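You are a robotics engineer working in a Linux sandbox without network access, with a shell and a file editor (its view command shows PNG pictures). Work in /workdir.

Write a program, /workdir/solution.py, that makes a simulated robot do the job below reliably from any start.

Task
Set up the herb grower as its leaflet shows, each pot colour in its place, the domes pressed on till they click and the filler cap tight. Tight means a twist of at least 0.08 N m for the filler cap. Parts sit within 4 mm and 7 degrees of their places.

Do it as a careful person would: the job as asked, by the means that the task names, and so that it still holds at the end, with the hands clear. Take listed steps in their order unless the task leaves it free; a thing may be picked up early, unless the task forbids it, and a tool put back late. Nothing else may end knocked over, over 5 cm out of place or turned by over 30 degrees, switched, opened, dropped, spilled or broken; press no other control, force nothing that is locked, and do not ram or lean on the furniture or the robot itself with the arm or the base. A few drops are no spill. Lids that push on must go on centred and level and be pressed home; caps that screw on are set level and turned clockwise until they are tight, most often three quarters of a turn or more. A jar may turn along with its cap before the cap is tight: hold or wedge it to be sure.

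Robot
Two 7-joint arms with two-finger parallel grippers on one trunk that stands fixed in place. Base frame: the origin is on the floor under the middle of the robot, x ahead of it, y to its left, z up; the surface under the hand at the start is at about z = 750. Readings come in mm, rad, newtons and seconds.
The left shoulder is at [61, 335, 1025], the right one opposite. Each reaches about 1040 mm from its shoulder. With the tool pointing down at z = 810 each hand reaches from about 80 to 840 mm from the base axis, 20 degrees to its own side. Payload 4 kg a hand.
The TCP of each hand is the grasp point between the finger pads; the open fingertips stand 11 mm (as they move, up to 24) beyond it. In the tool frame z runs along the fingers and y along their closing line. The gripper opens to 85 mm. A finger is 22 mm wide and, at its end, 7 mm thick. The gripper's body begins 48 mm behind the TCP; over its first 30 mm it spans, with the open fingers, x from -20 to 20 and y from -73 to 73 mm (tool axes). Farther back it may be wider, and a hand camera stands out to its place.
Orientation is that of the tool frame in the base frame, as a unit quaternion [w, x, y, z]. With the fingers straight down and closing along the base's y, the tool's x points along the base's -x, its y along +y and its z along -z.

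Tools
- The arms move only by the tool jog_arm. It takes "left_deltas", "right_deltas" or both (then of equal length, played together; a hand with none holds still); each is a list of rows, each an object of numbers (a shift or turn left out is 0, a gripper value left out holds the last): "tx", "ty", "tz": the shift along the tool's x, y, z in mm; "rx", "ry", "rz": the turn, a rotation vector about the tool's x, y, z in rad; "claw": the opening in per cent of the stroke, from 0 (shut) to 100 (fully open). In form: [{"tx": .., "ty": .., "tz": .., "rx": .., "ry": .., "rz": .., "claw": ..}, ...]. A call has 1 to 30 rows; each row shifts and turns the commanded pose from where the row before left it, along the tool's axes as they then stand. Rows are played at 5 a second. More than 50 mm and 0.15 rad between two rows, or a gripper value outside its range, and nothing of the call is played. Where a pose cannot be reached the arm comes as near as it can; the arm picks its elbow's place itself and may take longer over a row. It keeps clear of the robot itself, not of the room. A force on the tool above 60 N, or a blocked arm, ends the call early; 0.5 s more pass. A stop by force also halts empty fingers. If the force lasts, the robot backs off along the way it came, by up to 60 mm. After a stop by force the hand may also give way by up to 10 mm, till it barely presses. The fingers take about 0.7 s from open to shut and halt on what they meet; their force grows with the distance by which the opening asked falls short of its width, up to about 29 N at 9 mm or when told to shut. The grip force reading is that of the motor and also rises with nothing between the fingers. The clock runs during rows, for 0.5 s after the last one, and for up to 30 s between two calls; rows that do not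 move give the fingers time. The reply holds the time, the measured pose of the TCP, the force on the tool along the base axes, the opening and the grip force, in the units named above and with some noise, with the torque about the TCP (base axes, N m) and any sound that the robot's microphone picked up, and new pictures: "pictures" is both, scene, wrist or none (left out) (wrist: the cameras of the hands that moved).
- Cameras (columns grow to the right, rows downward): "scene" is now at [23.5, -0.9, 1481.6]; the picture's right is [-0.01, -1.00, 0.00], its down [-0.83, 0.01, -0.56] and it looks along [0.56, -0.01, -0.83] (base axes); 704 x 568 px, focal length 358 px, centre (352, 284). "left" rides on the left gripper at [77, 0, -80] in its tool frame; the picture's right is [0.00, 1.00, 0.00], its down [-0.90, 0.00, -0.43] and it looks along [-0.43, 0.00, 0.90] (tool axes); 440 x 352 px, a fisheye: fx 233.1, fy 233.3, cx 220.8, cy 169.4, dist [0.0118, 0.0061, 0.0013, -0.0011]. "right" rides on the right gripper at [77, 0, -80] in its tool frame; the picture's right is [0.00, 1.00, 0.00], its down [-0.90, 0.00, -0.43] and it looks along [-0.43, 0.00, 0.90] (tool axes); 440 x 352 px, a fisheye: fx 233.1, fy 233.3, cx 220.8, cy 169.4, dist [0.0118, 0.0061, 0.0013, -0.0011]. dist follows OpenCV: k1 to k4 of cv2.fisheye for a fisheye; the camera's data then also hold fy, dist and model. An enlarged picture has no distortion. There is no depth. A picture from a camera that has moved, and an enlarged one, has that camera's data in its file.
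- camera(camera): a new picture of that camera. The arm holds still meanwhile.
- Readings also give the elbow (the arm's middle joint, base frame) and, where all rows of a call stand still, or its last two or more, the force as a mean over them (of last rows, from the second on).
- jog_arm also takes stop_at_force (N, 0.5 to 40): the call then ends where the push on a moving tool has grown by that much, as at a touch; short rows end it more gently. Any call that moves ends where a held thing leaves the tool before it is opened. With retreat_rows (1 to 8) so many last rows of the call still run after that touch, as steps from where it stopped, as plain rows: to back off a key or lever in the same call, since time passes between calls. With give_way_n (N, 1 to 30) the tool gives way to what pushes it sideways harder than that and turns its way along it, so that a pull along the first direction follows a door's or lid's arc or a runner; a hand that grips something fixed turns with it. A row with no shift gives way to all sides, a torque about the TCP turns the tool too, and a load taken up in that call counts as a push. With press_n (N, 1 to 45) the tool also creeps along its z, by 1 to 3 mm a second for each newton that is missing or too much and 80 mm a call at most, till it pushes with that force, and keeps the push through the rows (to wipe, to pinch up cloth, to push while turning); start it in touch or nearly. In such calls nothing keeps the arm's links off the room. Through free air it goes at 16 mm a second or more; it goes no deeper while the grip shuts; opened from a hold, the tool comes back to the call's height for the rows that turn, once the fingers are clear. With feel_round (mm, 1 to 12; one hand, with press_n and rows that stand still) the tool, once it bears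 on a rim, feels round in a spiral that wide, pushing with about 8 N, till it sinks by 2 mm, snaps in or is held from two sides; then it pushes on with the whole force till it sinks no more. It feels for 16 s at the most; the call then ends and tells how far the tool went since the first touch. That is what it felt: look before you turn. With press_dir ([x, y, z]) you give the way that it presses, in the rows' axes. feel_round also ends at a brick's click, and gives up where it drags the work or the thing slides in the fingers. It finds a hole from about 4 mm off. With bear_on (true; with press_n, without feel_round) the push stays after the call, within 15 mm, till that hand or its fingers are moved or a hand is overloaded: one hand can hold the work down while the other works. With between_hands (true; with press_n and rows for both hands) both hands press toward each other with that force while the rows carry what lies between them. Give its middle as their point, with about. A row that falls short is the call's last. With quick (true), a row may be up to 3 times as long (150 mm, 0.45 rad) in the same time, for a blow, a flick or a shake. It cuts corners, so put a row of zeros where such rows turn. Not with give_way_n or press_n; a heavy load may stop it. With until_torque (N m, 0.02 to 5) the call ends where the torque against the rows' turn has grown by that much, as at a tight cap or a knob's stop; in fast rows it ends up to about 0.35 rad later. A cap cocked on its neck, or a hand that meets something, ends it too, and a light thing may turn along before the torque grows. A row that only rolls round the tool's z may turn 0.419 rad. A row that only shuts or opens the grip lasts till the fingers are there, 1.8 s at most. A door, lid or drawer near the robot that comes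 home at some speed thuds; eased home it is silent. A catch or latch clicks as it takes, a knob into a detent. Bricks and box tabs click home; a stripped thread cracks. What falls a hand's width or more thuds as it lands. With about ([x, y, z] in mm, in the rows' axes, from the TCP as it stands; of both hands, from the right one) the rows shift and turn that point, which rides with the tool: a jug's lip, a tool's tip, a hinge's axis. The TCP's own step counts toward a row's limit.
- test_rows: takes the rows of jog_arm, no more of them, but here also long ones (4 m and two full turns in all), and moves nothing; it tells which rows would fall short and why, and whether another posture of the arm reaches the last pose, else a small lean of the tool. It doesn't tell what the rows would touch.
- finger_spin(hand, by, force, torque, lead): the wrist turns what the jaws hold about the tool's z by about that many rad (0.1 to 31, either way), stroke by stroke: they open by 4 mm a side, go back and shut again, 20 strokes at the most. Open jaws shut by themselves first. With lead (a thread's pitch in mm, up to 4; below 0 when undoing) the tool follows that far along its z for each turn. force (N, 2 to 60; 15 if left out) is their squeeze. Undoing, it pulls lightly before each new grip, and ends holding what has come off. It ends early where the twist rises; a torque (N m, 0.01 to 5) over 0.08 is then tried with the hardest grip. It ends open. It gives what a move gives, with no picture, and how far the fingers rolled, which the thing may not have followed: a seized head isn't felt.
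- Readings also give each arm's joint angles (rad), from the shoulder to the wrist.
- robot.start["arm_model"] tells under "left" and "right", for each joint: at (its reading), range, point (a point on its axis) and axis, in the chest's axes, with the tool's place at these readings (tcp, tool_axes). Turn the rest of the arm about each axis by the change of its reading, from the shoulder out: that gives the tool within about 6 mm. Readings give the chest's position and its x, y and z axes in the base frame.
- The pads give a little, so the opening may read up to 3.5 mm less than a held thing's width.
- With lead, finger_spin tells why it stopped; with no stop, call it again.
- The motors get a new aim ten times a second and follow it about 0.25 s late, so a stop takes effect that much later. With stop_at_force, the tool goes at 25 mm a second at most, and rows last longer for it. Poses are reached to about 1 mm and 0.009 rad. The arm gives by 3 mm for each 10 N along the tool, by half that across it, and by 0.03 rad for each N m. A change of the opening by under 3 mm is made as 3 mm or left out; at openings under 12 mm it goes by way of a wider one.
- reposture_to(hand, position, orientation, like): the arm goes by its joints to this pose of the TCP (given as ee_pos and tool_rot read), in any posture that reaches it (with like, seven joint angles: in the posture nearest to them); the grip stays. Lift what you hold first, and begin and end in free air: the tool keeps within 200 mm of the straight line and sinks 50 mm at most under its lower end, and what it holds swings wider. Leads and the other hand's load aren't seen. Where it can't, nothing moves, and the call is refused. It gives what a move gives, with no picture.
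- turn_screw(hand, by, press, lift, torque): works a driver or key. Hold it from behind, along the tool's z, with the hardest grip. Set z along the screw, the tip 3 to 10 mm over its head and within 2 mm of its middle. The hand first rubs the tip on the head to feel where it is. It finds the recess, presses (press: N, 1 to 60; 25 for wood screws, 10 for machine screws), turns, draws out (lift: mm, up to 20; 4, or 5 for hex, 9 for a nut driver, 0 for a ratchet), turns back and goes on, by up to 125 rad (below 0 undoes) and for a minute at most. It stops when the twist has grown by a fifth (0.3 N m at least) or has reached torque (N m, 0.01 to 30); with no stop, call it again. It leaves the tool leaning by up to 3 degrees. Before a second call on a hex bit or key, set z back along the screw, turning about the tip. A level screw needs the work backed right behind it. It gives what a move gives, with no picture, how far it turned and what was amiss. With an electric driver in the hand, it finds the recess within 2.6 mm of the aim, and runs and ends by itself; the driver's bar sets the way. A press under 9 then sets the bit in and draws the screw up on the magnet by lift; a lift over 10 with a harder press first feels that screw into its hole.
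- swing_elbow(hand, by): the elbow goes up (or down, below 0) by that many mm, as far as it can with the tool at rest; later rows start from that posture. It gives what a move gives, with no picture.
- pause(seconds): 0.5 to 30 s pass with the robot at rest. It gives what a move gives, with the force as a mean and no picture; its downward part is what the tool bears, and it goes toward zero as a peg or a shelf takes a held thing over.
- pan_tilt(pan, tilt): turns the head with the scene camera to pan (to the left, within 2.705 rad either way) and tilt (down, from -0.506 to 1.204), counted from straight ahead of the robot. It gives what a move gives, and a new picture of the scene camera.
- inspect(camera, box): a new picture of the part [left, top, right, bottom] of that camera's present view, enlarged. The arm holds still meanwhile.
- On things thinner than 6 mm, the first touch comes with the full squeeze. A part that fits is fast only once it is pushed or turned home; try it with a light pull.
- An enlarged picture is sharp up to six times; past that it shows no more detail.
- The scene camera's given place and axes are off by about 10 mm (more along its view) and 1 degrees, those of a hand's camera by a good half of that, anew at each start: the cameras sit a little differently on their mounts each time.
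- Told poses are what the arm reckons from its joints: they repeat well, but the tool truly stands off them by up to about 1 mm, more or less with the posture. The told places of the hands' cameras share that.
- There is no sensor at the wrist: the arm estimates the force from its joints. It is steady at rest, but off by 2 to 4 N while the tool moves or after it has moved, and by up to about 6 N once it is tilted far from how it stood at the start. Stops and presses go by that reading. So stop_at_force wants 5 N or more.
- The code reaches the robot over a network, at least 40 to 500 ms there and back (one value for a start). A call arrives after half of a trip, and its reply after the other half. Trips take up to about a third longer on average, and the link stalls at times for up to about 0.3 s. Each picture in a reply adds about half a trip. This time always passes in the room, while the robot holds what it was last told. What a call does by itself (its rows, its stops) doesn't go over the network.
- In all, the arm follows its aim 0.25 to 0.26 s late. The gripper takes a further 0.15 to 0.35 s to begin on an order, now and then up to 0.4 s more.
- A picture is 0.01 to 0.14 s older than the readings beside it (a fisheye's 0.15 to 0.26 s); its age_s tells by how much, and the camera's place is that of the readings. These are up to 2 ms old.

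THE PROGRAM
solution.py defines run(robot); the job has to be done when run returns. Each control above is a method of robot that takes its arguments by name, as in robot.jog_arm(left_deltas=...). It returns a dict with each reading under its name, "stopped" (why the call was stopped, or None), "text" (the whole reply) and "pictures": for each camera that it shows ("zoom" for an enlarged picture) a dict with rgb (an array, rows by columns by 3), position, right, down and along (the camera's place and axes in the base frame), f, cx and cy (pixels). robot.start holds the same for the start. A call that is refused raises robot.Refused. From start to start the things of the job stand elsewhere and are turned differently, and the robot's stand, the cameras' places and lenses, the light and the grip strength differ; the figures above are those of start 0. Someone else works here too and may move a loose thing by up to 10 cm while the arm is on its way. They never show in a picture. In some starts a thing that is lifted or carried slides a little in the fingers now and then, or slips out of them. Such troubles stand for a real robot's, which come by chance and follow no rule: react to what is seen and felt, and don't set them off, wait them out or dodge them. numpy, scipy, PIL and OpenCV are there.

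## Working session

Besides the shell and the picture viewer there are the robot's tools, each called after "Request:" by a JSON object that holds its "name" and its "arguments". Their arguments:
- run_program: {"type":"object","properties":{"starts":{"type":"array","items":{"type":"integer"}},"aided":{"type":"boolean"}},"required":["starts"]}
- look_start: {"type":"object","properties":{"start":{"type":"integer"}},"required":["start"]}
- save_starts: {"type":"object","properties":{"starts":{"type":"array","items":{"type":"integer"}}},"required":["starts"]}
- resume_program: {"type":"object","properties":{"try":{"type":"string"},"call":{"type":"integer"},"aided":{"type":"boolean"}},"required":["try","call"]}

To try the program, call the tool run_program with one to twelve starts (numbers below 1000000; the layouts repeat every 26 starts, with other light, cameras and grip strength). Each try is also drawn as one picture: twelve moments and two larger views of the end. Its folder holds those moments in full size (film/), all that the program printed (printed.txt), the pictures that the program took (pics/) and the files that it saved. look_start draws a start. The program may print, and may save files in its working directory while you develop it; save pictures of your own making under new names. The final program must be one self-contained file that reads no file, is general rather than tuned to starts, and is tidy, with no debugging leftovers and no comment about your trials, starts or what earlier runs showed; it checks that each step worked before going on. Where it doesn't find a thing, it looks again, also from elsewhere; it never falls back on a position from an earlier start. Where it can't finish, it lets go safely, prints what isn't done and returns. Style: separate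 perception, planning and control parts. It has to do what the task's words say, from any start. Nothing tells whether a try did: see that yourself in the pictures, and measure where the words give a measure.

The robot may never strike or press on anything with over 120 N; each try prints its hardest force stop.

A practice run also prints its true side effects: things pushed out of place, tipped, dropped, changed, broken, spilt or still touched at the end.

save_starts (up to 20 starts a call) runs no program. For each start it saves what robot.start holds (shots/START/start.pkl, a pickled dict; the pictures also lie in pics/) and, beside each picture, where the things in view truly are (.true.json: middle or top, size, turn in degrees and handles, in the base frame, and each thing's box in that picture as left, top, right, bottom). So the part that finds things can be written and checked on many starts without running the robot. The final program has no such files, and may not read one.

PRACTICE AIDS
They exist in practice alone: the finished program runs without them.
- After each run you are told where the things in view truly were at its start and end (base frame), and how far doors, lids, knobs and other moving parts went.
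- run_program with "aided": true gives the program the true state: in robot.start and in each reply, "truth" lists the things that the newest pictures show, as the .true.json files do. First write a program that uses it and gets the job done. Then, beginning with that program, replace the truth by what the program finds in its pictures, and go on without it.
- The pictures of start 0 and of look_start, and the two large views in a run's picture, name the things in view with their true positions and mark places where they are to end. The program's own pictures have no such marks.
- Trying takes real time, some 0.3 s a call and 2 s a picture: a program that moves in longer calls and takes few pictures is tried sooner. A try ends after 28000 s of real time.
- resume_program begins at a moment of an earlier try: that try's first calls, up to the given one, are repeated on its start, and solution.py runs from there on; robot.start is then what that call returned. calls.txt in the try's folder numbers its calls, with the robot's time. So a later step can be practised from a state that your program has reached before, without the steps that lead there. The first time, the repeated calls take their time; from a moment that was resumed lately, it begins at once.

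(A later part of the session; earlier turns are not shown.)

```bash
        shown = self.holds(pixels, 4) & (eye.inverse()(points)[:, 2] > 20)
        shown[shown] = ~self.blind[tuple(np.round(pixels[shown]).astype(int).T[::-1])]
        for cover in covers:
            rays = unit(points[shown] - eye.p)
            if np.any(np.linalg.norm(np.cross(rays, cover.middle - eye.p), axis=1) < 0.8 * cover.kind.size):
                shown[shown] = ~cover.hides(eye.p, points[shown])
        return shown
''')
s=s.replace('''    def __init__(self, picture, camera, blind=()):''','''    def __init__(self, picture, camera, fingers):''')
s=s.replace('''        self.blind = list(blind)                # solids of the robot that stand in the view
        self._likeness = {}
''','''        self.fingers = fingers                  # solids of the hand that stand in the view
        self._likeness = {}

    @property
    def blind(self):
        return self.cover(self.fingers, self.f / 90)
''')
s=s.replace('def outline(view, kind, pose, hidden):','def outline(view, kind, pose):')
s=s.replace('''    """The points of a part that should show as edges in a view, with their outward directions."""''','''    """The points of a part that make edges from a view's standpoint, with their outward directions."""''')
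a=s.index('    points, normals = (np.vstack(column) for column in zip(*found))'); b=s.index('class Edges:')
s=s[:a]+'''    return [np.vstack(column) for column in zip(*found)]


def share_shown(view, thing, covers=()):
    """The share of a part's outline that is in sight in a view."""
    if view.eye().inverse()(thing.middle)[2] < 30 or not view.holds(view.project(thing.middle), -300):
        return 0.0
    return view.shows(thing.pose(outline(view, thing.kind, thing.pose)[0]), covers).mean()


'''+s[b:]
s=s.replace('''    def __init__(self, view, kind, pose, hidden, reach):
        self.view = view
        points, normals = outline(view, kind, pose, hidden)
''','''    def __init__(self, view, kind, pose, covers, reach):
        self.view = view
        points, normals = outline(view, kind, pose)
        shown = view.shows(pose(points), covers)
        points, normals = points[shown], normals[shown]
''')
s=s.replace("`covers` are solids that hide it.","`covers` are things that may hide it.")
s=s.replace("    hidden = [view.hidden(covers) for view in views]\n","")
s=s.replace("Edges(view, thing.kind, posed(x), mask, r) for view, mask, r in zip(views, hidden, reaches)]","Edges(view, thing.kind, posed(x), covers, r) for view, r in zip(views, reaches)]")
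s=s.replace("self._shrunk((~view.hidden(covers)).astype(np.float32), 0)","self._shrunk((~(view.blind | view.cover(covers, 2))).astype(np.float32), 0)")
a=s.index('def find_things('); b=s.index('# ---- The tank, and')
s=s[:a]+'''def colour_match(view, thing, covers):
    """How much more a part's silhouette has of the part's colour than the ring around it."""
    inner = view.cover([thing.pose(mark) for mark in thing.kind.marks])
    inner &= ~view.cover([thing.pose(upper) for upper, _ in thing.kind.holes])
    ring = view.cover(thing.solids(), 6 * view.scale(thing.middle)) & ~view.cover(thing.solids(), 1)
    clear = ~view.blind & ~view.cover([solid for cover in covers for solid in cover.solids()])
    like = view.likeness(thing.kind.colour)
    inside, around = (like[mask & clear].sum() / max(10, np.sum(mask & clear)) for mask in (inner, ring))
    return inside - 0.7 * around


'''+s[b:]
s=s.replace("Edges(view, TANK, pose, view.hidden(), 2.0)","Edges(view, TANK, pose, (), 2.0)")
s=s.rstrip()+'''


# ---- What is on the table ------------------------------------------------------------------

CELL, MAP_CORNER, MAP_SHAPE = 2.0, np.array([100.0, -900.0]), (520, 900)


def overlap(a, b):
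    """Whether two things would have to share the same room."""
    if RACK in (a.kind, b.kind) and a.kind is not b.kind:
        return False
    if length(a.middle - b.middle) > 0.7 * (a.kind.size + b.kind.size):
        return False
    return any(other.depth_of(np.vstack([thing.pose(thing.kind.skin)] + [s.mean(0) for s in thing.solids()])).max() > 2.2
               for thing, other in ((a, b), (b, a)))


def paint(things, grow=0):
    """A map of the table with the height of some things."""
    heights = np.full(MAP_SHAPE, TABLE, np.float32)
    solids = [solid for thing in things for solid in thing.solids()]
    for solid in sorted(solids, key=lambda solid: solid[:, 2].max()):
        fill(heights, (solid[:, :2] - MAP_CORNER)[:, ::-1] / CELL, float(solid[:, 2].max()))
    return cv2.dilate(heights, disc(grow / CELL)) if grow else heights


class Bench:
    """What is known of the table: the grower so far, the loose parts, and the heights of all else."""

    def __init__(self, tank):
        self.tank = tank
        self.built = [tank]
        self.loose = []
        self.clutter = np.full(MAP_SHAPE, TABLE, np.float32)

    def things(self, but=None):
        return [thing for thing in self.built + self.loose if thing is not but]

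    def parts(self, kind):
        """The loose parts of a kind; of more sightings than the kit has parts, the surest ones."""
        left = kind.count - sum(thing.kind is kind for thing in self.built)
        return sorted((thing for thing in self.loose if thing.kind is kind), key=lambda thing: -thing.score)[:left]

    def floor(self, thing):
        """The height of what a thing stands on."""
        for rack in self.parts(RACK):
            if thing.kind.is_round and rack.depth_of(np.r_[thing.middle[:2], TABLE + RACK_PLATE / 2]) > 0:
                return TABLE + RACK_PLATE
        return TABLE

    def _judge(self, views, thing):
        """Fits a thing anew to the views that show it well, and scores it; None if there are none."""
        views = [view for view in views if share_shown(view, thing, self.built) > 0.7]
        if not views:
            return None
        lowest = min(solid[:, 2].min() for solid in thing.solids())
        thing = Thing(thing.kind, thing.pose.shifted(Z * (self.floor(thing) - lowest)))
        thing.pose, edges = fit_resting(views, thing, 5.0, self.built)
        thing.score = (edges + np.mean([colour_match(view, thing, self.built) for view in views])) / 2
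        return thing

    def notice(self, views):
        """Brings the loose things up to date with what some views show."""
        covers = [solid for thing in self.built for solid in thing.solids()]
        for kind in KINDS:
            if sum(thing.kind is kind for thing in self.built) == kind.count:
                continue
            sightings = [self._judge(views, thing) or thing for thing in self.loose if thing.kind is kind]
            for view in views:
                for thing in Finder(view, kind, TABLE, covers).find():
                    if not any(overlap(thing, other) for other in sightings if other.score > 0.8):
                        sightings += filter(None, [self._judge(views, thing)])
            others = [thing for thing in self.loose if thing.kind is not kind]
            self.loose = []
            for thing in sorted(others + sightings, key=lambda thing: -thing.score):
                if thing.score > 0.5 and not any(overlap(thing, other) for other in self.things()):
                    self.loose.append(thing)

    def carve(self, views):
        """Maps the unknown things: they end where some view sees through to the table or to a known thing."""
        known = [solid for thing in self.things() for solid in thing.solids()]
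        masks = []
        for view in views:
            other = ~((view.likeness('wood') > 0.4) | view.cover(known, 5))
            masks.append(((cv2.morphologyEx(other.astype(np.uint8), cv2.MORPH_OPEN, disc(2)) == 0)
                          & ~view.blind).astype(np.float32))
        cells = np.stack(np.meshgrid(*(np.arange(1, n, 2) for n in MAP_SHAPE), indexing='ij'), -1) * CELL + MAP_CORNER
        heights = np.full(cells.shape[:2], 330.0, np.float32)
        for height in (280, 240, 200, 170, 140, 115, 90, 70, 50, 30, 15, 0):
            points = np.dstack([cells, np.full(heights.shape, TABLE + max(height, 3))])
            for view, mask in zip(views, masks):
                pixels = view.project(points)
                heights[view.holds(pixels) & (sample(mask, pixels) > 0.5)] = height
        table = np.zeros(heights.shape, np.uint8)
        fill(table, np.argwhere(cv2.erode((heights == 0).astype(np.uint8), disc(4)))[:, ::-1])
        heights[(table == 0) & (cells[..., 0] < self.tank.middle[0] + 200)] = 0
        self.clutter = TABLE + cv2.resize(heights, MAP_SHAPE[::-1], interpolation=cv2.INTER_NEAREST)
'''
open('/workdir/dev/p2_perception.py','w').write(s)
EOF
cat > dev/p3_planning.py <<'EOF'


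# ======================================================================================
# Planning
# ======================================================================================

SHOULDER = np.array([60.0, 330.0, 1025.0])      # the left one; the right arm is the left one's mirror image
UPPER_ARM, FOREARM, WRIST_TO_TCP = 420.8, 314.4, 309.5
JOINT_LIMITS = np.array([3.05, 2.2, 3.05, 2.53, 3.05, 2.04, 3.05])
DOWN = np.diag([1.0, -1.0, -1.0])
TILTS = np.arange(-60, 61, 5) * DEG


def pointing(yaw, tilt=0.0):
    """A tool orientation with the camera toward `yaw`, and the fingers swung from straight down toward it."""
    return turn(Z * yaw) @ turn(-Y * tilt) @ DOWN


def posture(side, pose):
    """The joint angles for a tool pose with the elbow up and a little out, and the wrist's place from the shoulder."""
    mirror = np.array([1, side, 1])
    R = pose.R * mirror * mirror[:, None]
    wrist = pose.p * mirror - WRIST_TO_TCP * R[:, 2] - SHOULDER
    span, line = min(length(wrist), UPPER_ARM + FOREARM - 1), unit(wrist)
    along = (span ** 2 + UPPER_ARM ** 2 - FOREARM ** 2) / (2 * span)
    up = turn(-line * 20 * DEG) @ unit(Z - line * line[2])
    elbow = line * along + up * np.sqrt(max(0.0, UPPER_ARM ** 2 - along ** 2))
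    q1, q2 = -bearing(elbow), angle_between(elbow, Z)
    upper = turn(-Z * q1) @ turn(Y * q2)
    forearm = upper.T @ (line * span - elbow)
    q3, q4 = bearing(forearm), angle_between(forearm, Z)
    rest = (upper @ turn(Z * q3) @ turn(Y * q4)).T @ R @ np.diag([-1, -1, 1])
    return np.array([q1, q2, q3, q4, bearing(rest[:, 2]), angle_between(rest[:, 2], Z),
                     np.arctan2(rest[2, 1], -rest[2, 0])]), wrist


def strain(side, pose):
    """How awkward a tool pose is for an arm; infinite out of its reach."""
    joints, wrist = posture(side, pose)
    span, spare = length(wrist), (JOINT_LIMITS - abs(joints))[[1, 3, 5, 6]]
    if span > 712 or spare.min() < 0.08 or wrist[0] < 90:
        return np.inf
    return float(1.5 * ramp(span, 660, 712) + ramp(spare, 0.5, 0.08).sum() + ramp(wrist[0], 220, 90)
                 + 0.6 * ramp(abs(joints[4]), 1.2, 2.4) + 0.6 * ramp(joints[5], 0.5, 0.1)
                 + 0.1 * abs(joints[6]) + ramp(-wrist[1], 200, 700))


class Relief:
    """The heights of what the hand has to keep clear of."""

    def __init__(self, bench, but=None):
        self._things = paint(bench.things(but))
        self._all = np.maximum(self._things, bench.clutter)
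        self._grown = {}

    def depth(self, points, margin, clutter=True):
        """How far some points have to rise to be above all that is within `margin` of them sideways."""
        if (margin, clutter) not in self._grown:
            self._grown[margin, clutter] = cv2.dilate(self._all if clutter else self._things, disc(margin / CELL))
        cells = np.clip(np.round((points[:, :2] - MAP_CORNER) / CELL).astype(int), 0, np.array(MAP_SHAPE) - 1)
        return float((self._grown[margin, clutter][cells[:, 0], cells[:, 1]] - points[:, 2]).max())

    def crowding(self, points):
        """The cost of the hand's being this near to things; infinite where it would touch a known one."""
        if self.depth(points, 2, clutter=False) > 0:
            return np.inf
        return float(sum(weight * ramp(self.depth(points, margin), 0, 6) for margin, weight in ((2, 6), (6, 2), (14, 0.7))))


# ---- Grasps ----------------------------------------------------------------------------

def grasps(thing):
    """The tool poses at which a part can be taken where it lies, each with its grip."""
    support = min(solid[:, 2].min() for solid in thing.solids())
    axis = thing.pose.R[:, 2]
    for grip in thing.kind.grips:
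        point = thing.pose(grip.point)
        if grip.axis is None and abs(axis[2]) > 0.99:
            yaws = np.arange(0, 360, 15) * DEG
        else:
            closing = np.cross(axis, Z) if grip.axis is None else thing.pose.R @ grip.axis
            yaws = bearing(closing) + np.array([-np.pi, np.pi]) / 2
        lowest = max(point[2] - grip.depth, support + 1.5)
        for yaw in yaws:
            for tilt in TILTS:
                R = pointing(yaw, tilt)
                tip = point + 10 * R[:, 2]
                tip[2] = lowest + 11 * abs(np.sin(tilt))
                yield grip, Pose(tip - tip_reach(grip.width) * R[:, 2], R)


def in_sight(tool, point):
    """The cost of a point's lying near or beyond the border of the hand camera's view."""
    _, down, ahead = (tool @ CAMERA).inverse()(point)
    return 4 * float(ramp(abs(np.arctan2(down, ahead)), 26 * DEG, 40 * DEG))


def lean(tool):
    return angle_between(tool.R[:, 2], -Z)


def spin(side, tool):
    """How far the hand is turned about its fingers from having its camera on the side away from the shoulder."""
    camera = turn_onto(tool.R[:, 2], -Z) @ tool.R[:, 0]
    return wrap(bearing(camera) - bearing(tool.p - SHOULDER * (1, side, 1)))


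class Plan:
    """How one hand takes a part and brings it to a seat."""

    def __init__(self, side, grip, pick, gap, symmetry, drop, cost):
        self.side, self.grip, self.pick = side, grip, pick
        self.gap = gap                          # the opening on the way down to the part
        self.symmetry = symmetry                # which of the part's equivalent poses it ends in
        self.drop = drop                        # how far above its seat it is let go
        self.cost = cost


RELEASE = 11.0                                  # how much wider than a part the fingers open to leave it


def plan_picks(thing, relief, sides):
    """The ways to take a part, as (cost, side, grip, tool pose, opening), the best first."""
    picks = []
    for grip, tool in grasps(thing):
        strains = {side: strain(side, tool) for side in sides}
        if min(strains.values()) == np.inf:
            continue
        gaps = [min(STROKE, grip.width + spare) for spare in (26, 12)]
        crowding, gap = min((relief.crowding(tool(hand_skin(gap, grip.width))) + extra, gap)
                            for gap, extra in zip(gaps, (0, 0.4)))
        for side in sides:
            if crowding + strains[side] < np.inf:
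                cost = (strains[side] + strain(side, tool.shifted(Z * 90))) / 2 + crowding + grip.cost
                picks.append((cost + 1.2 * lean(tool), side, grip, tool, gap))
    return sorted((pick for pick in picks if pick[0] < np.inf), key=lambda pick: pick[0])


def placing_cost(side, grip, tool, seat, relief):
    """The cost of bringing a part to its seat with the tool ending thus, and the height to let it go at."""
    hover = tool.shifted(Z * (seat.entry + 25))
    cost = (strain(side, tool) + strain(side, hover)) / 2
    if cost == np.inf or (seat.kind is CAP and seat.push and lean(tool) > 3 * DEG):
        return np.inf, 0.0
    points = tool(hand_skin(grip.width + RELEASE, grip.width))
    drop = max(0.0, relief.depth(points, 2, clutter=False) + (1.5 if seat.drop else 0.01))
    if drop > seat.drop + 0.5:
        return np.inf, 0.0
    return cost + relief.crowding(points + Z * drop) + 0.03 * drop + in_sight(hover, seat.pose.p + Z * seat.entry), drop


def plan_move(thing, seat, picks, relief):
    """The best of some picks from which a part can be brought to a seat; None if there is none."""
    best, placings = None, {}
    for pick_cost, side, grip, pick, gap in picks:
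        if best and pick_cost >= best.cost:
            break
        hold = thing.pose.inverse() @ pick
        for symmetry in thing.kind.symmetries:
            tool = seat.pose @ symmetry @ hold
            if lean(tool) > 66 * DEG:
                continue
            key = (side, grip, tuple(np.round(tool.p)), tuple(np.round(tool.R, 1).flat))
            if key not in placings:
                placings[key] = placing_cost(side, grip, tool, seat, relief)
            cost, drop = placings[key]
            cost += pick_cost + 0.6 * lean(tool) + 0.1 * abs(spin(side, tool) - spin(side, pick))
            if cost < (best.cost if best else np.inf):
                best = Plan(side, grip, pick, gap, symmetry, drop, cost)
    return best


def free_spots(thing, relief):
    """Roomy places on the near part of the table to put a part down at, the nearest first."""
    reach = np.linalg.norm((thing.kind.points - thing.kind.middle)[:, :2], axis=1).max()
    ring = skin([lathe([(reach, TABLE + 1), (reach, TABLE + 2)], sides=16)], 8)
    spots = []
    for x in np.arange(360, 721, 30):
        for y in np.arange(-480, 481, 30):
            blocked = [relief.depth(ring + (x, y, 0), margin) > 0 for margin in (14, 40)]
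            if not blocked[0]:
                spots.append((length(thing.middle[:2] - (x, y)) + 250 * blocked[1], (x, y)))
    return [spot for _, spot in sorted(spots)]


# ---- Routes ----------------------------------------------------------------------------

def turned_between(side, start, goal, share):
    """The orientation part way between two tool poses, such that the wrist never turns the wrong way round."""
    swings = [turn_onto(-Z, pose.R[:, 2]) for pose in (start, goal)]
    yaws = [spin(side, pose) + bearing(pose.p - SHOULDER * (1, side, 1)) for pose in (start, goal)]
    swing = turn((1 - share) * turn_vector(swings[0]) + share * turn_vector(swings[1]))
    return swing @ pointing((1 - share) * yaws[0] + share * yaws[1])


def track(side, start, goal, vias):
    """Tool poses from start to goal by way of some places; the tool turns on the longest leg."""
    corners = [start.p[:2], *vias, goal.p[:2]]
    legs = [length(b - a) for a, b in zip(corners, corners[1:])]
    turning = abs(spin(side, goal) - spin(side, start)) + angle_between(start.R[:, 2], goal.R[:, 2])
    poses, longest = [start], int(np.argmax(legs))
    for index, (a, b) in enumerate(zip(corners, corners[1:])):
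        steps = int(np.ceil(max(legs[index] / 20, turning / 0.15 if index == longest else 0, 0.1)))
        for share in np.arange(1, steps + 1) / steps:
            R = turned_between(side, start, goal, share if index == longest else float(index > longest))
            poses.append(Pose((*(a + share * (b - a)), 0), R))
    return poses


def plan_route(side, start, goal, points, relief):
    """Tool poses that lead up, across and down, with the points of the hand and its load clear of everything."""
    routes = []
    for limit in (np.inf, 680, 560):
        vias = [np.array([limit, end.p[1]]) for end in (start, goal) if end.p[0] > limit + 20]
        if limit < np.inf and not vias:
            continue
        poses = track(side, start, goal, vias)
        height = 20 + max(pose.p[2] + relief.depth(pose(points), 14, clutter=min(
            length((pose.p - end.p)[:2]) for end in (start, goal)) > 30) for pose in poses)
        heights = np.linspace(max(start.p[2], height), max(goal.p[2], height), len(poses))
        poses = [Pose((*pose.p[:2], z), pose.R) for pose, z in zip(poses, heights)]
        cost = heights.mean() + 3 * len(poses) + 100 * sum(strain(side, pose) == np.inf for pose in poses)
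        routes.append((cost, poses + [goal]))
    return min(routes, key=lambda route: route[0])[1]


def viewpoint(R, point, distance):
    """The tool pose of this orientation whose camera has a point straight ahead at this distance."""
    return Pose(point - R @ CAMERA((0, 0, distance)), R)
EOF
cat > dev/p4_control.py <<'EOF'


# ======================================================================================
# Control
# ======================================================================================

class Trouble(Exception):
    """Something did not go as planned."""


class Hand:
    """One arm with its gripper and camera. Each move starts from the pose that was last read."""

    def __init__(self, robot, name):
        self.robot, self.name = robot, name
        self.side = 1 if name == 'left' else -1
        self.lens = robot.start['pictures'][name]
        self.camera = Camera(name, self.lens['rgb'])
        self.kind = None                        # the kind of the part that it holds,
        self.hold = Pose()                      # that part's pose in the tool frame,
        self.width = 0.0                        # and its width between the pads
        self.parked = False
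        self._read(robot.start)

    def _read(self, reply):
        w, x, y, z = reply[self.name + '_tool_rot']
        self.pose = Pose(reply[self.name + '_ee_pos'], Rotation.from_quat([x, y, z, w]).as_matrix())
        self.gap = reply[self.name + '_finger_gap']
        self.force = np.array(reply[self.name + '_ft_force'])
        self.joints = np.array(reply[self.name + '_joint angles'])
        self.reply = reply
        return reply

    @property
    def load(self):
        return Thing(self.kind, self.pose @ self.hold)

    def points(self, gap):
        """Points on the hand, opened this far, and on what it holds, in the tool frame."""
        if self.kind:
            return np.vstack([hand_skin(self.width, self.width), self.hold(self.kind.skin)])
        gap = min(STROKE, 10 * np.ceil(gap / 10))
        return hand_skin(gap, gap)

    def _rows(self, poses, stride=None, swing=0.13):
        """The rows that lead through some poses, in steps of at most `stride` mm and `swing` rad if so asked."""
        if stride:
            poses = self._paced(poses, stride, swing)
        steps = [a.inverse() @ b for a, b in zip([self.pose] + poses, poses)]
        return [dict(zip(('tx', 'ty', 'tz', 'rx', 'ry', 'rz'), map(float, np.r_[step.p, turn_vector(step.R)])))
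                for step in steps]

    def _paced(self, poses, stride, swing):
        poses = [self.pose] + poses
        twists = [np.r_[b.p - a.p, turn_vector(b.R @ a.R.T)] for a, b in zip(poses, poses[1:])]
        times = np.cumsum([0] + [max(length(t[:3]) / stride, length(t[3:]) / swing, 1e-6) for t in twists])
        paced = []
        for time in np.linspace(0, times[-1], int(np.ceil(times[-1])) + 1)[1:]:
            leg = min(np.searchsorted(times, time), len(twists)) - 1
            share = (time - times[leg]) / (times[leg + 1] - times[leg])
            paced.append(poses[leg].moved(twists[leg] * share, poses[leg].p))
        return paced

    def _jog(self, rows, **options):
        """Plays rows; tells whether they were stopped early, and raises Trouble if the load is lost."""
        self.parked = False
        for first in range(0, len(rows), 30):
            reply = self._read(self.robot.jog_arm(**{self.name + '_deltas': rows[first:first + 30]}, **options))
            if self.kind and (self.gap < self.width - 5 or self.gap < 2):
                name, self.kind = self.kind.name, None
                raise Trouble(f'the {name} left the fingers')
            if reply['stopped']:
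                return True
        return False

    def reaches(self, poses):
        picked = [poses[i] for i in np.unique(np.linspace(0, len(poses) - 1, 30).round().astype(int))]
        return 'fall short' not in self.robot.test_rows(**{self.name + '_deltas': self._rows(picked)})['text']

    def follow(self, poses, gap=None):
        """Goes through some poses in free air and comes to rest, with the fingers at `gap` if it is given."""
        rows = self._rows(poses, 30 if self.kind else 45) + [{'tz': 0.0}] * 2
        if gap is not None:
            rows[0]['claw'] = 100 * gap / STROKE
        if self._jog(rows):
            raise Trouble(f'the {self.name} arm was stopped: {self.reply["stopped"]}')

    def rise(self, by):
        self.follow([self.pose.shifted(Z * by)])

    def settle(self, target, point=np.zeros(3), tolerance=0.35):
        """Goes to a pose close by, and corrects until a point of the tool frame is truly in place."""
        self.follow([target])
        for _ in range(3):
            miss = target(point) - self.pose(point)
            if length(miss[:2]) < tolerance and abs(miss[2]) < 1.5:
                break
            self._jog(self._rows([self.pose.shifted(miss + Z * 2.5), self.pose.shifted(miss)]) + [{'tz': 0.0}])

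    def feel_down(self, by, stride=4.0, force=7.0):
        """Goes down until it touches something; tells whether it did."""
        return self._jog(self._rows([self.pose.shifted(-Z * by)], stride), stop_at_force=force)

    def press(self, force, seconds=1.0, **options):
        """Presses straight down with a force."""
        self._jog([{'tz': 0.0}] * round(5 * seconds), press_n=force, press_dir=list(self.pose.R.T @ -Z), **options)

    def relax(self):
        """Takes the push off what the hand bears on."""
        if self.force[2] > 5:
            self._jog(self._rows([self.pose.shifted(Z * (self.force[2] - 2) / 3.3)]))

    def set_gap(self, gap):
        self._jog([{'claw': 100 * min(gap, STROKE) / STROKE}])

    def grasp(self, thing, width):
        self.set_gap(0)
        if not width - 4.5 < self.gap < width + 3:
            raise Trouble(f'the fingers shut to {self.gap:.0f} mm on the {thing.kind.name}')
        self.kind, self.hold, self.width = thing.kind, self.pose.inverse() @ thing.pose, width

    def release(self):
        self.kind = None
        self.set_gap(self.width + RELEASE)

    def screw(self, by, torque):
        return self._read(self.robot.finger_spin(hand=self.name, by=by, force=25, torque=torque, lead=3))

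    def reposture(self, pose):
        """Goes to a pose high in free air by the joints, ending with the elbow up and the wrist unwound."""
        x, y, z, w = Rotation.from_matrix(pose.R).as_quat()
        self._read(self.robot.reposture_to(hand=self.name, position=pose.p.tolist(), orientation=[w, x, y, z],
                                           like=posture(self.side, pose)[0].tolist()))

    def _pixel(self, points):
        """Where some points are in the fisheye picture."""
        local = (self.pose @ CAMERA).inverse()(points)
        angle = np.arctan2(np.linalg.norm(local[:, :2], axis=1), local[:, 2])
        return unit(local[:, :2]) * angle[:, None] * self.lens['f'] + (self.lens['cx'], self.lens['cy'])

    def look(self, points=None, half=120):
        """A view of some points, or else of the middle of the fisheye picture, `half` pixels to each side."""
        middle = np.array([self.lens['cx'], self.lens['cy']])
        if points is not None:
            pixels = np.clip(self._pixel(points), middle - (185, 168), middle + (185, 168))
            middle, half = (pixels.min(0) + pixels.max(0)) / 2, np.ptp(pixels, axis=0) / 2
        corners = np.r_[np.maximum(middle - half, 0), np.minimum(middle + half, self.lens['rgb'].shape[1::-1])]
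        picture = self.robot.inspect(camera=self.name, box=corners.tolist())['pictures']['zoom']
        return View(picture, self.camera, [self.pose(solid) for solid in finger_solids(self.gap)])
EOF
cat > dev/p5_job.py <<'EOF'


# ======================================================================================
# The job
# ======================================================================================

def around(point, radius):
    return point + radius * np.vstack([np.eye(3), -np.eye(3)])


class Job:
    def __init__(self, robot):
        self.hands = {hand.side: hand for hand in (Hand(robot, 'left'), Hand(robot, 'right'))}
        self.bench = None

    # ---- Getting about ---------------------------------------------------------------------

    @staticmethod
    def home(hand):
        return Pose((420, 520 * hand.side, 1080), pointing(0, 10 * DEG))

    def route(self, hand, goal, gap):
        points = hand.points(max(hand.gap, gap or 0))
        if self.bench is None:
            return track(hand.side, hand.pose, goal, [])[-1:] and [goal]
        return plan_route(hand.side, hand.pose, goal, points, Relief(self.bench))

    def go(self, hand, goal, gap=None):
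        """Takes a hand to a pose over whatever is in the way, with the other hand parked."""
        other = self.hands[-hand.side]
        if not other.parked:
            self.park(other)
        self._travel(hand, goal, gap)

    def _travel(self, hand, goal, gap):
        route = self.route(hand, goal, gap)
        if not hand.reaches(route):
            self.unwind(hand, goal)
            route = self.route(hand, goal, gap)
            if not hand.reaches(route):
                raise Trouble(f'the {hand.name} arm does not reach {goal.p.round()}')
        hand.follow(route, gap)

    def unwind(self, hand, toward):
        """Gives an arm a fresh posture, high over the near part of the table, for going on toward a pose."""
        route = self.route(hand, Pose((min(hand.pose.p[0], 540), hand.pose.p[1], 1060), hand.pose.R), None)
        while len(route) > 1 and not hand.reaches(route):
            route = route[:len(route) // 2]
        hand.follow(route)
        goal = Pose((480, np.clip(toward.p[1], *sorted((50 * hand.side, 520 * hand.side))), 1080), toward.R)
        hand.reposture(goal if strain(hand.side, goal) < 2 else self.home(hand))

    def park(self, hand):
        self._travel(hand, self.home(hand), None)
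        if abs(hand.joints - posture(hand.side, hand.pose)[0]).max() > 1.2:
            hand.reposture(self.home(hand))
        hand.parked = True

    # ---- Looking ---------------------------------------------------------------------------

    def sweep(self, hand, shift=0):
        """Views from above of one hand's half of the table."""
        views = []
        for x, y in ((430, 440), (720, 440), (720, 150), (430, 150)):
            self.go(hand, Pose((x, (y + shift) * hand.side, 1150), pointing(0, 25 * DEG)), STROKE)
            views.append(hand.look(half=125))
        return views

    def survey(self):
        """Finds the tank, learns on it how the hand cameras sit, and maps the table."""
        for hand in self.hands.values():
            hand.reposture(self.home(hand))
            hand.parked = True
        overhead, close, tank = [], [], None
        for hand in self.hands.values():
            overhead += self.sweep(hand)
            tanks = filter(None, (find_tank(view, view.eye().p, 260) for view in overhead))
            tank = tank or max(tanks, key=lambda thing: thing.score, default=None)
            if tank is None:
                raise Trouble('the tank is not in sight')
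            self.bench = Bench(tank)
            for yaw, tilt, distance in ((-75, 5, 230), (-10, 40, 210), (60, 10, 230)):
                R = pointing(yaw * hand.side * DEG, tilt * DEG)
                self.go(hand, viewpoint(R, tank.pose((0, 0, TANK_RIM)), distance))
                close.append(hand.look(half=150))
        calibrate(overhead + close, tank)
        self.bench.notice(overhead)
        self.bench.carve(overhead)

    def look_at(self, hand, point, R, distance=200.0, half=120):
        """A view of a point from a hand of this orientation, from as near as is safe."""
        pose = viewpoint(R, point, distance)
        rise = Relief(self.bench).depth(pose(hand.points(STROKE)), 14, clutter=False) + 20
        self.go(hand, pose.shifted(Z * max(0.0, rise)), STROKE)
        return hand.look(half=half)

    def search(self, kind):
        """Looks over the whole table again, from new places, until a part of this kind shows."""
        for shift in (60, -70):
            for hand in self.hands.values():
                self.bench.notice(self.sweep(hand, shift))
                if self.bench.parts(kind):
                    return
        raise Trouble(f'no {kind.name} is in sight')

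    # ---- Taking a part ---------------------------------------------------------------------

    def plan(self, thing, seat, sides=(1, -1)):
        """A plan that brings a part to its seat, or else to a spot from where it can be; with that seat."""
        picks = plan_picks(thing, Relief(self.bench), sides)
        relief = Relief(self.bench, but=thing)
        direct = plan_move(thing, seat, picks, relief)
        options = [(direct.cost, direct, seat)] if direct else []
        if picks and not (direct and direct.cost < 4.5):
            options += self.detours(thing, seat, picks, relief)
        return min(options, key=lambda option: option[0], default=(np.inf, None, None))

    def detours(self, thing, seat, picks, relief):
        options = []
        table = Thing(TANK, Pose((0, 0, TABLE)))
        for spot in free_spots(thing, relief)[:40:4]:
            for yaw in [0.0] if thing.kind.is_round else [bearing(seat.pose.R[:, 0]), bearing(thing.pose.R[:, 0])]:
                pose = resting(thing.kind, thing.kind.rests[0], yaw, spot, 0)
                stop = Seat(thing.kind, table, (0, 0, 0), 0.0)
                stop.offset = pose
                first = plan_move(thing, stop, picks, relief)
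                if first:
                    moved = Thing(thing.kind, stop.pose)
                    second = plan_move(moved, seat, plan_picks(moved, relief, (1, -1)), relief)
                    if second:
                        options.append((0.5 * first.cost + second.cost + 1, first, stop))
            if len(options) >= 2:
                break
        return options

    def take(self, seat):
        """Picks up a part for a seat; gives the hand, its plan and the seat that the plan leads to."""
        thing, hand = None, None
        for _ in range(8):
            if thing is None:
                if not self.bench.parts(seat.kind):
                    self.search(seat.kind)
                parts = sorted(self.bench.parts(seat.kind), key=lambda part: length(part.middle - seat.pose.p))
                for thing in parts:
                    _, plan, goal = self.plan(thing, seat)
                    if plan:
                        break
                else:
                    raise Trouble(f'no grasp on a {seat.kind.name} is free')
            hand = self.hands[plan.side]
            expected = thing.middle
            view = self.look_at(hand, expected, plan.pick.R, 150 + thing.kind.size * 0.8)
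            self.bench.notice([view])
            seen = [part for part in self.bench.loose if part.kind is seat.kind
                    and length(part.middle - expected) < 20 and share_shown(view, part, self.bench.built) > 0.7]
            if not seen:
                self.bench.notice([self.look_at(hand, expected, plan.pick.R, 330)])
                thing = None
                continue
            thing = seen[0]
            _, plan, goal = self.plan(thing, seat, (hand.side,))
            if plan is None:
                thing = None
                continue
            self.grasp(hand, thing, plan)
            return hand, plan, goal
        raise Trouble(f'no {seat.kind.name} could be made out from close by')

    def grasp(self, hand, thing, plan):
        tips = plan.pick(hand_skin(plan.gap, plan.grip.width))[:, 2].min()
        above = max(solid[:, 2].max() for solid in thing.solids()) + 10 - tips
        self.go(hand, plan.pick.shifted(Z * (above + 25)), plan.gap)
        hand.settle(plan.pick.shifted(Z * above), tolerance=0.7)
        if hand.feel_down(hand.pose.p[2] - plan.pick.p[2]):
            if hand.pose.p[2] > plan.pick.p[2] + 3:
                raise Trouble(f'the fingers touched something on the way down to the {thing.kind.name}')
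            hand.relax()
        hand.grasp(thing, plan.grip.width)
        self.bench.loose.remove(thing)
        hand.hold.p[1] -= hand.hold(plan.grip.point)[1]

    # ---- Mounting it -----------------------------------------------------------------------

    def aim(self, hand, seat, symmetry):
        """From above the seat, measures how the part sits in the hand and where the seat is; gives the tool's goal."""
        hover = Z * (seat.entry + 25)
        self.go(hand, (seat.pose @ symmetry @ hand.hold.inverse()).shifted(hover))
        load = hand.load
        points = np.vstack([load.pose(load.kind.skin), around(seat.pose.p + Z * seat.entry, 32)])
        view = hand.look(points)
        pose, quality = fit([view], load, (2, 0.3, 2, 0.01, 0.06, 0.01), 4.0, hand.pose.R, hand.pose(Z * 12))
        if quality > 0.5:
            hand.hold = hand.pose.inverse() @ pose
        carrier, quality = fit([view], seat.carrier, (1, 1, 0, 0, 0, 0), 2.5,
                               covers=[hand.load] + self.bench.things(but=seat.carrier))
        goal = (carrier if quality > 0.5 else seat.carrier.pose) @ seat.offset
        return goal @ symmetry @ hand.hold.inverse()

    def insert(self, hand, seat, plan):
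        for _ in range(3):
            goal = self.aim(hand, seat, plan.symmetry)
            tip = (goal.inverse() @ seat.pose).p
            hand.settle(goal.shifted(Z * (seat.entry + 5)), tip)
            end = goal.p[2] + plan.drop
            touched = hand.feel_down(min(9, hand.pose.p[2] - end), 2.0)
            if not touched:
                touched = hand.feel_down(hand.pose.p[2] - end + (0 if plan.drop else 4))
            if touched and hand.pose.p[2] > end + 3:
                hand.press(max(seat.push, 10), feel_round=4)
            elif seat.push:
                hand.press(seat.push)
            if hand.pose.p[2] < end + 3:
                hand.relax()
                return
        raise Trouble(f'the {seat.kind.name} does not go in')

    def put_down(self, hand, stop, plan):
        goal = stop.pose @ plan.symmetry @ hand.hold.inverse()
        self.go(hand, goal.shifted(Z * 12))
        hand.feel_down(18, 2.0)
        hand.relax()
        thing = hand.load
        hand.release()
        self.bench.loose.append(thing)
        hand.rise(40)

    def mount(self, seat):
        """Brings a part to its seat; gives the mounted part."""
        for _ in range(6):
            try:
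                hand, plan, goal = self.take(seat)
                if goal is not seat:
                    self.put_down(hand, goal, plan)
                    continue
                self.insert(hand, seat, plan)
                hand.release()
                thing = Thing(seat.kind, seat.pose)
                if seat.kind is CAP:
                    hand.screw(12, 0.15)
                self.bench.built.append(thing)
                hand.rise(45)
                view = self.look_at(hand, thing.middle, hand.pose.R, 130 + thing.kind.size * 0.8, 100)
                pose, quality = fit([view], thing, (2, 2, 2, 0.02, 0.02, 0.02), 4.0, covers=self.bench.things(but=thing))
                if quality > 0.5 and thing.kind is DECK:
                    thing.pose = fit_resting([view], thing, 2.0)[0]
                print(f'The {seat.kind.name} is in place.')
                return thing
            except Trouble as trouble:
                print(f'Trouble: {trouble}.')
                for hand in self.hands.values():
                    if hand.kind:
                        raise
        raise Trouble(f'the {seat.kind.name} could not be mounted')

    def build(self):
        self.survey()
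        tank = self.bench.tank
        deck = self.mount(Seat(DECK, tank, (0, 0, TANK_RIM - DECK_LIP), DECK_LIP))
        pots = [self.mount(Seat(POTS[colour], deck, (*place, DECK_TOP - POT_SHOULDER), POT_SHOULDER, drop=14))
                for colour, place in POT_PLACES]
        for pot in pots:
            self.mount(Seat(PLUG, pot, (0, 0, POT_FLOOR), POT_TOP - POT_FLOOR, drop=22))
        for pot in pots:
            self.mount(Seat(DOME, pot, (0, 0, POT_STEP), 16, push=28))
        self.mount(Seat(CAP, deck, (*CAP_PLACE, DECK_TOP + 4), NECK_TOP - DECK_TOP - 4, push=6))
        self.mount(Seat(FLOAT, deck, (*FLOAT_PLACE, DECK_TOP - FLOAT_COLLAR), FLOAT_COLLAR, drop=14))
        pole = self.mount(Seat(POLE, tank, (SOCKET_X, 0, SOCKET_FLOOR), TANK_RIM - SOCKET_FLOOR, push=15))
        self.mount(Seat(LAMP, pole, (0, 0, POLE_LENGTH - LAMP_SOCKET), LAMP_SOCKET - 2, push=15))
        for hand in self.hands.values():
            self.park(hand)


def run(robot):
    Job(robot).build()
EOF
cat > dev/hooks.py <<'EOF'


# ---------------- development hooks ----------------
import time as _time, os as _os, pickle as _pickle, traceback as _tb
np.set_printoptions(suppress=True, precision=2, linewidth=220)
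_S = dict(t=0.0, n=0, truth=None, job=None)
def log(*a):
    with open('log.txt', 'a') as f: print('%6.1f' % _S['t'], *a, file=f)
_print = print
def print(*a, **k):
    if 'file' in k: return _print(*a, **k)
    log('>>', *a)
    if not str(a[0]).endswith('in place.'): _print('%.0f' % _S['t'], *a)
def _ps(p): return '%s r%s' % (p.p.round(1), np.degrees(turn_vector(p.R)).round(1))
def _tool(p):
    c = turn_onto(p.R[:, 2], -Z) @ p.R[:, 0]
    return '%s yaw %.0f tilt %.0f' % (p.p.round(1), np.degrees(bearing(c)), np.degrees(np.arcsin(p.R[2, 0])))
class _Robot:
    def __init__(s, r): s._r = r; s.start = r.start; s.Refused = r.Refused
    def __getattr__(s, name):
        f = getattr(s._r, name)
        def call(**kw):
            r = f(**kw); _S['n'] += 1
            _S['t'] = r.get('time_s', _S['t'])
            if r.get('truth'): _S['truth'] = r['truth']
            h = kw.get('hand') or ('left' if 'left_deltas' in kw else 'right')
            if name == 'test_rows':
                if 'fall short' in r['text']: log('  #%d test_rows' % _S['n'], r['text'][:300])
            elif name != 'inspect':
                opt = {k: (np.round(v, 2).tolist() if not isinstance(v, str) else v) for k, v in kw.items() if 'deltas' not in k and k not in ('hand', 'press_dir', 'like', 'orientation')}
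                rows = kw.get(h + '_deltas', [])
                w, x, y, z = r[h + '_tool_rot']; P = Pose(r[h + '_ee_pos'], Rotation.from_quat([x, y, z, w]).as_matrix())
                known = ('stopped', 'text', 'pictures', 'time_s', 'truth', 'chest position', 'chest axes', 'head pan, tilt')
                extra = {k: v for k, v in r.items() if k not in known and not k.startswith(('left_', 'right_', 'left joints', 'right joints'))}
                log('  #%d' % _S['n'], name[:4], h[0], len(rows), opt or '', _tool(P), 'F', r[h + '_ft_force'], 'g', r[h + '_finger_gap'], 'q', np.round(r[h + '_joint angles'], 1), r['stopped'] or '', extra or '')
                if 'feel_round' in kw or name == 'finger_spin':
                    with open('texts.txt', 'a') as g: _print('#%d' % _S['n'], r['text'], file=g)
            return r
        return call
def draw(view, things, covers=(), k=1):
    im = cv2.resize(np.clip(view.rgb[..., ::-1], 0, 255).astype(np.uint8), None, fx=k, fy=k)
    for t, col in things:
        if share_shown(view, t) == 0: continue
        P, N = outline(view, t.kind, t.pose); P = t.pose(P); P = P[view.shows(P, [c for c in covers if c is not t])]
        for u, v in (view.project(P) + .5) * k - .5: cv2.circle(im, (int(round(u)), int(round(v))), 0, col, -1)
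        u, v = view.project(t.middle) * k
        if abs(u) < 5000 and abs(v) < 5000 and t.score != 1: cv2.putText(im, '%s%.2f' % (t.kind.name[:3], t.score), (int(u) + 10, int(v)), 0, .4, (255, 0, 0), 1)
    return im
_look = Hand.look
def _hlook(s, *a, **k):
    v = _look(s, *a, **k); v.n = _S['n']; v.truth = _S['truth']; v.drawn = []
    _os.makedirs('views', exist_ok=True)
    with open('views/%04d.pkl' % v.n, 'wb') as f:
        J = _S['job']; B = J.bench
        ser = lambda T: [(t.kind.name, t.pose.p, t.pose.R, t.score) for t in T]
        _pickle.dump(dict(jpg=cv2.imencode('.png', v.raw)[1], told=(v.told.p, v.told.R), f=v.f, centre=v.centre, name=s.name, wood=s.camera.wood, mount=s.camera.mount, fingers=v.fingers,
                          tool=(s.pose.p, s.pose.R), truth=v.truth, built=ser(B.built) if B else [], loose=ser(B.loose) if B else [], load=ser([s.load]) if s.kind else []), f)
    return v
Hand.look = _hlook
_vinit = View.__init__
def _vi(s, picture, *a): _vinit(s, picture, *a); s.raw = picture['rgb']
View.__init__ = _vi
def _true(view, thing, pose):
    T = [t for t in (getattr(view, 'truth', None) or []) if thing.kind.name.split()[-1] in t['name'] and 'centre' in t]
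    if not T: return ''
    m = pose(thing.kind.middle); t = min(T, key=lambda t: length(m - t['centre']))
    return 'true-err %s tilt %s yaw %s' % ((m - t['centre']).round(1), t['tilt'], t['yaw']) if length(m - t['centre']) < 30 else ''
_fit = fit; _quiet = [0]
def fit(views, thing, *a, **k):
    pose, q = _fit(views, thing, *a, **k)
    if not _quiet[0]:
        v = views[-1]
        log('    fit', v.n, thing.kind.name, 'q %.2f' % q, 'moved', (pose(thing.kind.middle) - thing.middle).round(1), np.degrees(turn_vector(pose.R @ thing.pose.R.T)).round(1), _true(v, thing, pose))
        v.drawn += [(Thing(thing.kind, pose), (255, 0, 255) if not v.drawn else (0, 255, 255))]
        _os.makedirs('ov', exist_ok=True); cv2.imwrite('ov/%04d.jpg' % v.n, draw(v, v.drawn, [c for c in k.get('covers', ()) if c.kind is not v.drawn[0][0].kind or len(v.drawn) == 1]))
    return pose, q
def _hush(f):
    def g(*a, **k):
        _quiet[0] += 1
        try: return f(*a, **k)
        finally: _quiet[0] -= 1
    return g
_cal = _hush(calibrate)
def calibrate(views, tank):
    r = _cal(views, tank); log('calibrated on', len(r), 'tank', _ps(tank.pose), {v.camera.name: (v.camera.mount * [1, 1, 1, 1e3, 1e3, 1e3]).round(1) for v in r}); return r
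_notice = _hush(Bench.notice)
def _n(s, views, *a, **k):
    t0 = _time.process_time(); r = _notice(s, views, *a, **k)
    _os.makedirs('ov', exist_ok=True)
    for v in views: cv2.imwrite('ov/%04d.jpg' % v.n, draw(v, [(t, (255, 0, 255)) for t in s.loose], s.built))
    T = [t for t in s.loose if len(views) > 1 or share_shown(views[0], t, s.built) > .7]
    log('    notice', [v.n for v in views], '%.1fs' % (_time.process_time() - t0), ('\n       ' if len(views) > 1 else '; ').join('%s %s %s%.2f' % (t.kind.name, t.middle.round(1), '' if t.upright else 'tilt %.0f ' % np.degrees(angle_between(t.pose.R[:, 2], Z)), t.score) for t in T))
    return r
Bench.notice = _n
_carve = Bench.carve
def _c(s, views):
    _carve(s, views); a = np.clip((s.clutter - TABLE) * .77, 0, 255).astype(np.uint8); b = np.clip((paint(s.things()) - TABLE > 0) * 80 + (paint(s.things()) - TABLE) * 2, 0, 255).astype(np.uint8)
    cv2.imwrite('map.png', np.dstack([np.where(a > 0, 120, 0).astype(np.uint8), b, a])[::-1, ::-1])
Bench.carve = _c
_plan = Job.plan
def _p(s, thing, seat, *a, **k):
    t0 = _time.process_time(); r = _plan(s, thing, seat, *a, **k); c, p, g = r
    log('  plan', thing.kind.name, thing.middle.round(1), '%.1fs' % (_time.process_time() - t0), 'NONE' if p is None else 'cost %.1f side %d pick %s gap %.0f drop %.1f -> %s %s' % (c, p.side, _tool(p.pick), p.gap, p.drop, 'seat' if g is seat else 'STOP', _tool(g.pose @ p.symmetry @ thing.pose.inverse() @ p.pick)))
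    return r
Job.plan = _p
_jinit = Job.__init__
def _ji(s, robot): _S['job'] = s; _jinit(s, robot)
Job.__init__ = _ji
_run = run
def run(robot):
    try: (globals().get('experiment') or _run)(_Robot(robot))
    except Exception:
        log(_tb.format_exc()); _print(_tb.format_exc()[-600:])
EOF
cat > mk.sh <<'EOF'
#!/bin/sh
# usage: mk.sh [final | extra.py]
cd /workdir
if [ "$1" = final ]; then cat dev/p[0-9]_*.py > solution.py; else cat dev/p[0-9]_*.py dev/hooks.py $1 > solution.py; fi
python3 -c "import ast;ast.parse(open('solution.py').read())" && wc -l solution.py
EOF
chmod +x mk.sh; ./mk.sh; cat > t3.py <<'EOF'
import time
t0=time.time(); exec(open('solution.py').read()); print=_print; print(time.time()-t0)
print(posture(1,Pose((420,520,1080),pointing(0,10*DEG))), posture(-1,Pose((420,-520,1080),pointing(0,10*DEG))))
print(posture(1,Pose((429.4,59.8,773.4),pointing(0,0))))
print(len(hand_skin(50,24)),[len(k.skin) for k in KINDS])
b=Bench(Thing(TANK,flat_pose(564,-40,750)))
b.loose=[Thing(DECK,flat_pose(414,255,750,76*DEG)),Thing(POTS['green'],flat_pose(869,354,750)),Thing(POLE,resting(POLE,lying(0),0.03,(582,403),750)),Thing(LAMP,flat_pose(692,-292,750)),Thing(CAP,flat_pose(755,-439,750)),Thing(PLUG,resting(PLUG,PLUG.rests[1],1.,(448,-516),750))]
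J=Job.__new__(Job); J.bench=b
log=lambda *a:print(*a)
tank=b.tank; d=Thing(DECK,tank.pose@Pose((0,0,TANK_RIM-DECK_LIP)))
J.plan(b.loose[0],Seat(DECK, tank, (0, 0, TANK_RIM - DECK_LIP), DECK_LIP)); b.built.append(d)
s=Seat(POTS['green'], d, (34,75, DECK_TOP - POT_SHOULDER), POT_SHOULDER, drop=14); J.plan(b.loose[1],s)
pots=[Thing(POTS[c],d.pose@Pose((*p,DECK_TOP-POT_SHOULDER))) for c,p in POT_PLACES]; b.built+=pots
for p in pots: J.plan(b.loose[5],Seat(PLUG, p, (0, 0, POT_FLOOR), POT_TOP - POT_FLOOR, drop=22))
b.built+=[Thing(DOME,p.pose@Pose((0,0,POT_STEP))) for p in pots]
J.plan(b.loose[4],Seat(CAP, d, (*CAP_PLACE, DECK_TOP + 4), NECK_TOP - DECK_TOP - 4, push=6))
s=Seat(POLE, tank, (SOCKET_X, 0, SOCKET_FLOOR), TANK_RIM - SOCKET_FLOOR, push=15); J.plan(b.loose[2],s); pole=Thing(POLE,s.pose); b.built.append(pole)
s=Seat(LAMP, pole, (0, 0, POLE_LENGTH - LAMP_SOCKET), LAMP_SOCKET - 2, push=15); J.plan(b.loose[3],s)
for x,y,a in ((811,-292,-88),(788,-354,95),(825,-318,6),(656,-243,167),(732,-331,270)):
    b.loose[3].pose=resting(LAMP,np.eye(3),a*DEG,(x,y),750); J.plan(b.loose[3],s)
t0=time.time(); r=plan_route(1,Pose((420,520,1080),pointing(0,10*DEG)),Pose((800,100,820),pointing(2,30*DEG)),hand_skin(85,85),Relief(b)); print(time.time()-t0,len(r))
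EOF
python3 t3.py
```

```text
1597 solution.py
0.5476870536804199
(array([-1.51,  0.26, -1.22,  1.63,  0.2 ,  1.25,  0.28]), array([306.26, 190.  , 359.8 ])) (array([-1.51,  0.26, -1.22,  1.63,  0.2 ,  1.25,  0.28]), array([306.26, 190.  , 359.8 ]))
(array([ 0.3 ,  0.78, -0.5 ,  1.81,  0.56,  0.7 , -1.12]), array([ 369.4, -270.2,   57.9]))
1469 [629, 1749, 505, 202, 163, 163, 163, 74, 58, 92, 98]
  plan pot deck [414.  255.  765.5] 0.1s cost 1.6 side 1 pick [409.2 235.6 788.8] yaw 76 tilt 0 gap 34 drop 0.0 -> seat [544.  -40.  850.3] yaw -0 tilt 0
  plan green pot [869.  354.  775.5] 0.6s cost 2.1 side 1 pick [863.1 354.  809.4] yaw 0 tilt 30 gap 70 drop 6.5 -> seat [596.5  40.7 843.4] yaw -75 tilt 30
  plan plug [ 448.  -516.   761.2] 0.3s cost 2.7 side -1 pick [ 463.1 -492.5  777.7] yaw 57 tilt -30 gap 50 drop 16.5 -> seat [602.4  20.4 842.2] yaw 105 tilt 57
  plan plug [ 448.  -516.   761.2] 0.2s cost 2.7 side -1 pick [ 463.1 -492.5  777.7] yaw 57 tilt -30 gap 50 drop 16.5 -> seat [602.4 -54.6 842.2] yaw 105 tilt 57
  plan plug [ 448.  -516.   761.2] 0.2s cost 2.6 side -1 pick [ 462.5 -493.4  777.8] yaw 57 tilt -25 gap 50 drop 16.2 -> seat [ 602.5 -129.8  841.2] yaw 105 tilt 62
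  plan plug [ 448.  -516.   761.2] 0.2s cost 2.7 side -1 pick [ 463.1 -492.5  777.7] yaw 57 tilt -30 gap 50 drop 16.5 -> seat [539.6 -13.1 842.2] yaw 120 tilt 57
  plan plug [ 448.  -516.   761.2] 0.2s cost 2.6 side -1 pick [ 462.5 -493.4  777.8] yaw 57 tilt -25 gap 50 drop 16.2 -> seat [536.  -94.8 841.2] yaw 105 tilt 62
  plan filler cap [ 755. -439.  757.] 3.5s cost 2.0 side -1 pick [ 752.7 -439.   778.6] yaw 0 tilt 10 gap 56 drop 0.0 -> STOP [ 687.7 -450.   778.6] yaw 0 tilt 10
  plan lamp pole [582. 403. 756.] 0.2s cost 4.4 side 1 pick [520.  401.1 777.9] yaw -178 tilt -30 gap 46 drop 0.0 -> seat [626.8 -40.  933.1] yaw 0 tilt 60
  plan lamp [ 641.4 -292.   765.9] 0.3s cost 2.2 side -1 pick [ 688.5 -292.   782.7] yaw 0 tilt 15 gap 54 drop 0.0 -> seat [645.2 -40.  970.7] yaw 0 tilt 15
  plan lamp [ 811.  -292.   765.9] 0.1s NONE
  plan lamp [ 788.  -354.   765.9] 0.1s NONE
  plan lamp [ 825.  -318.   765.9] 0.1s cost 2.8 side -1 pick [ 868.5 -313.4  783. ] yaw 6 tilt 30 gap 54 drop 0.0 -> seat [641.9 -40.  971. ] yaw 0 tilt 30
  plan lamp [ 656.  -243.   765.9] 0.1s cost 2.7 side -1 pick [ 610.1 -232.4  782.7] yaw -13 tilt -15 gap 54 drop 0.0 -> seat [645.2 -40.  970.7] yaw 180 tilt -15
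  plan lamp [ 732.  -331.   765.9] 0.1s cost 3.0 side -1 pick [ 732.  -378.1  782.7] yaw -90 tilt 15 gap 54 drop 0.0 -> seat [645.2 -40.  970.7] yaw 0 tilt 15
0.07676196098327637 31
```

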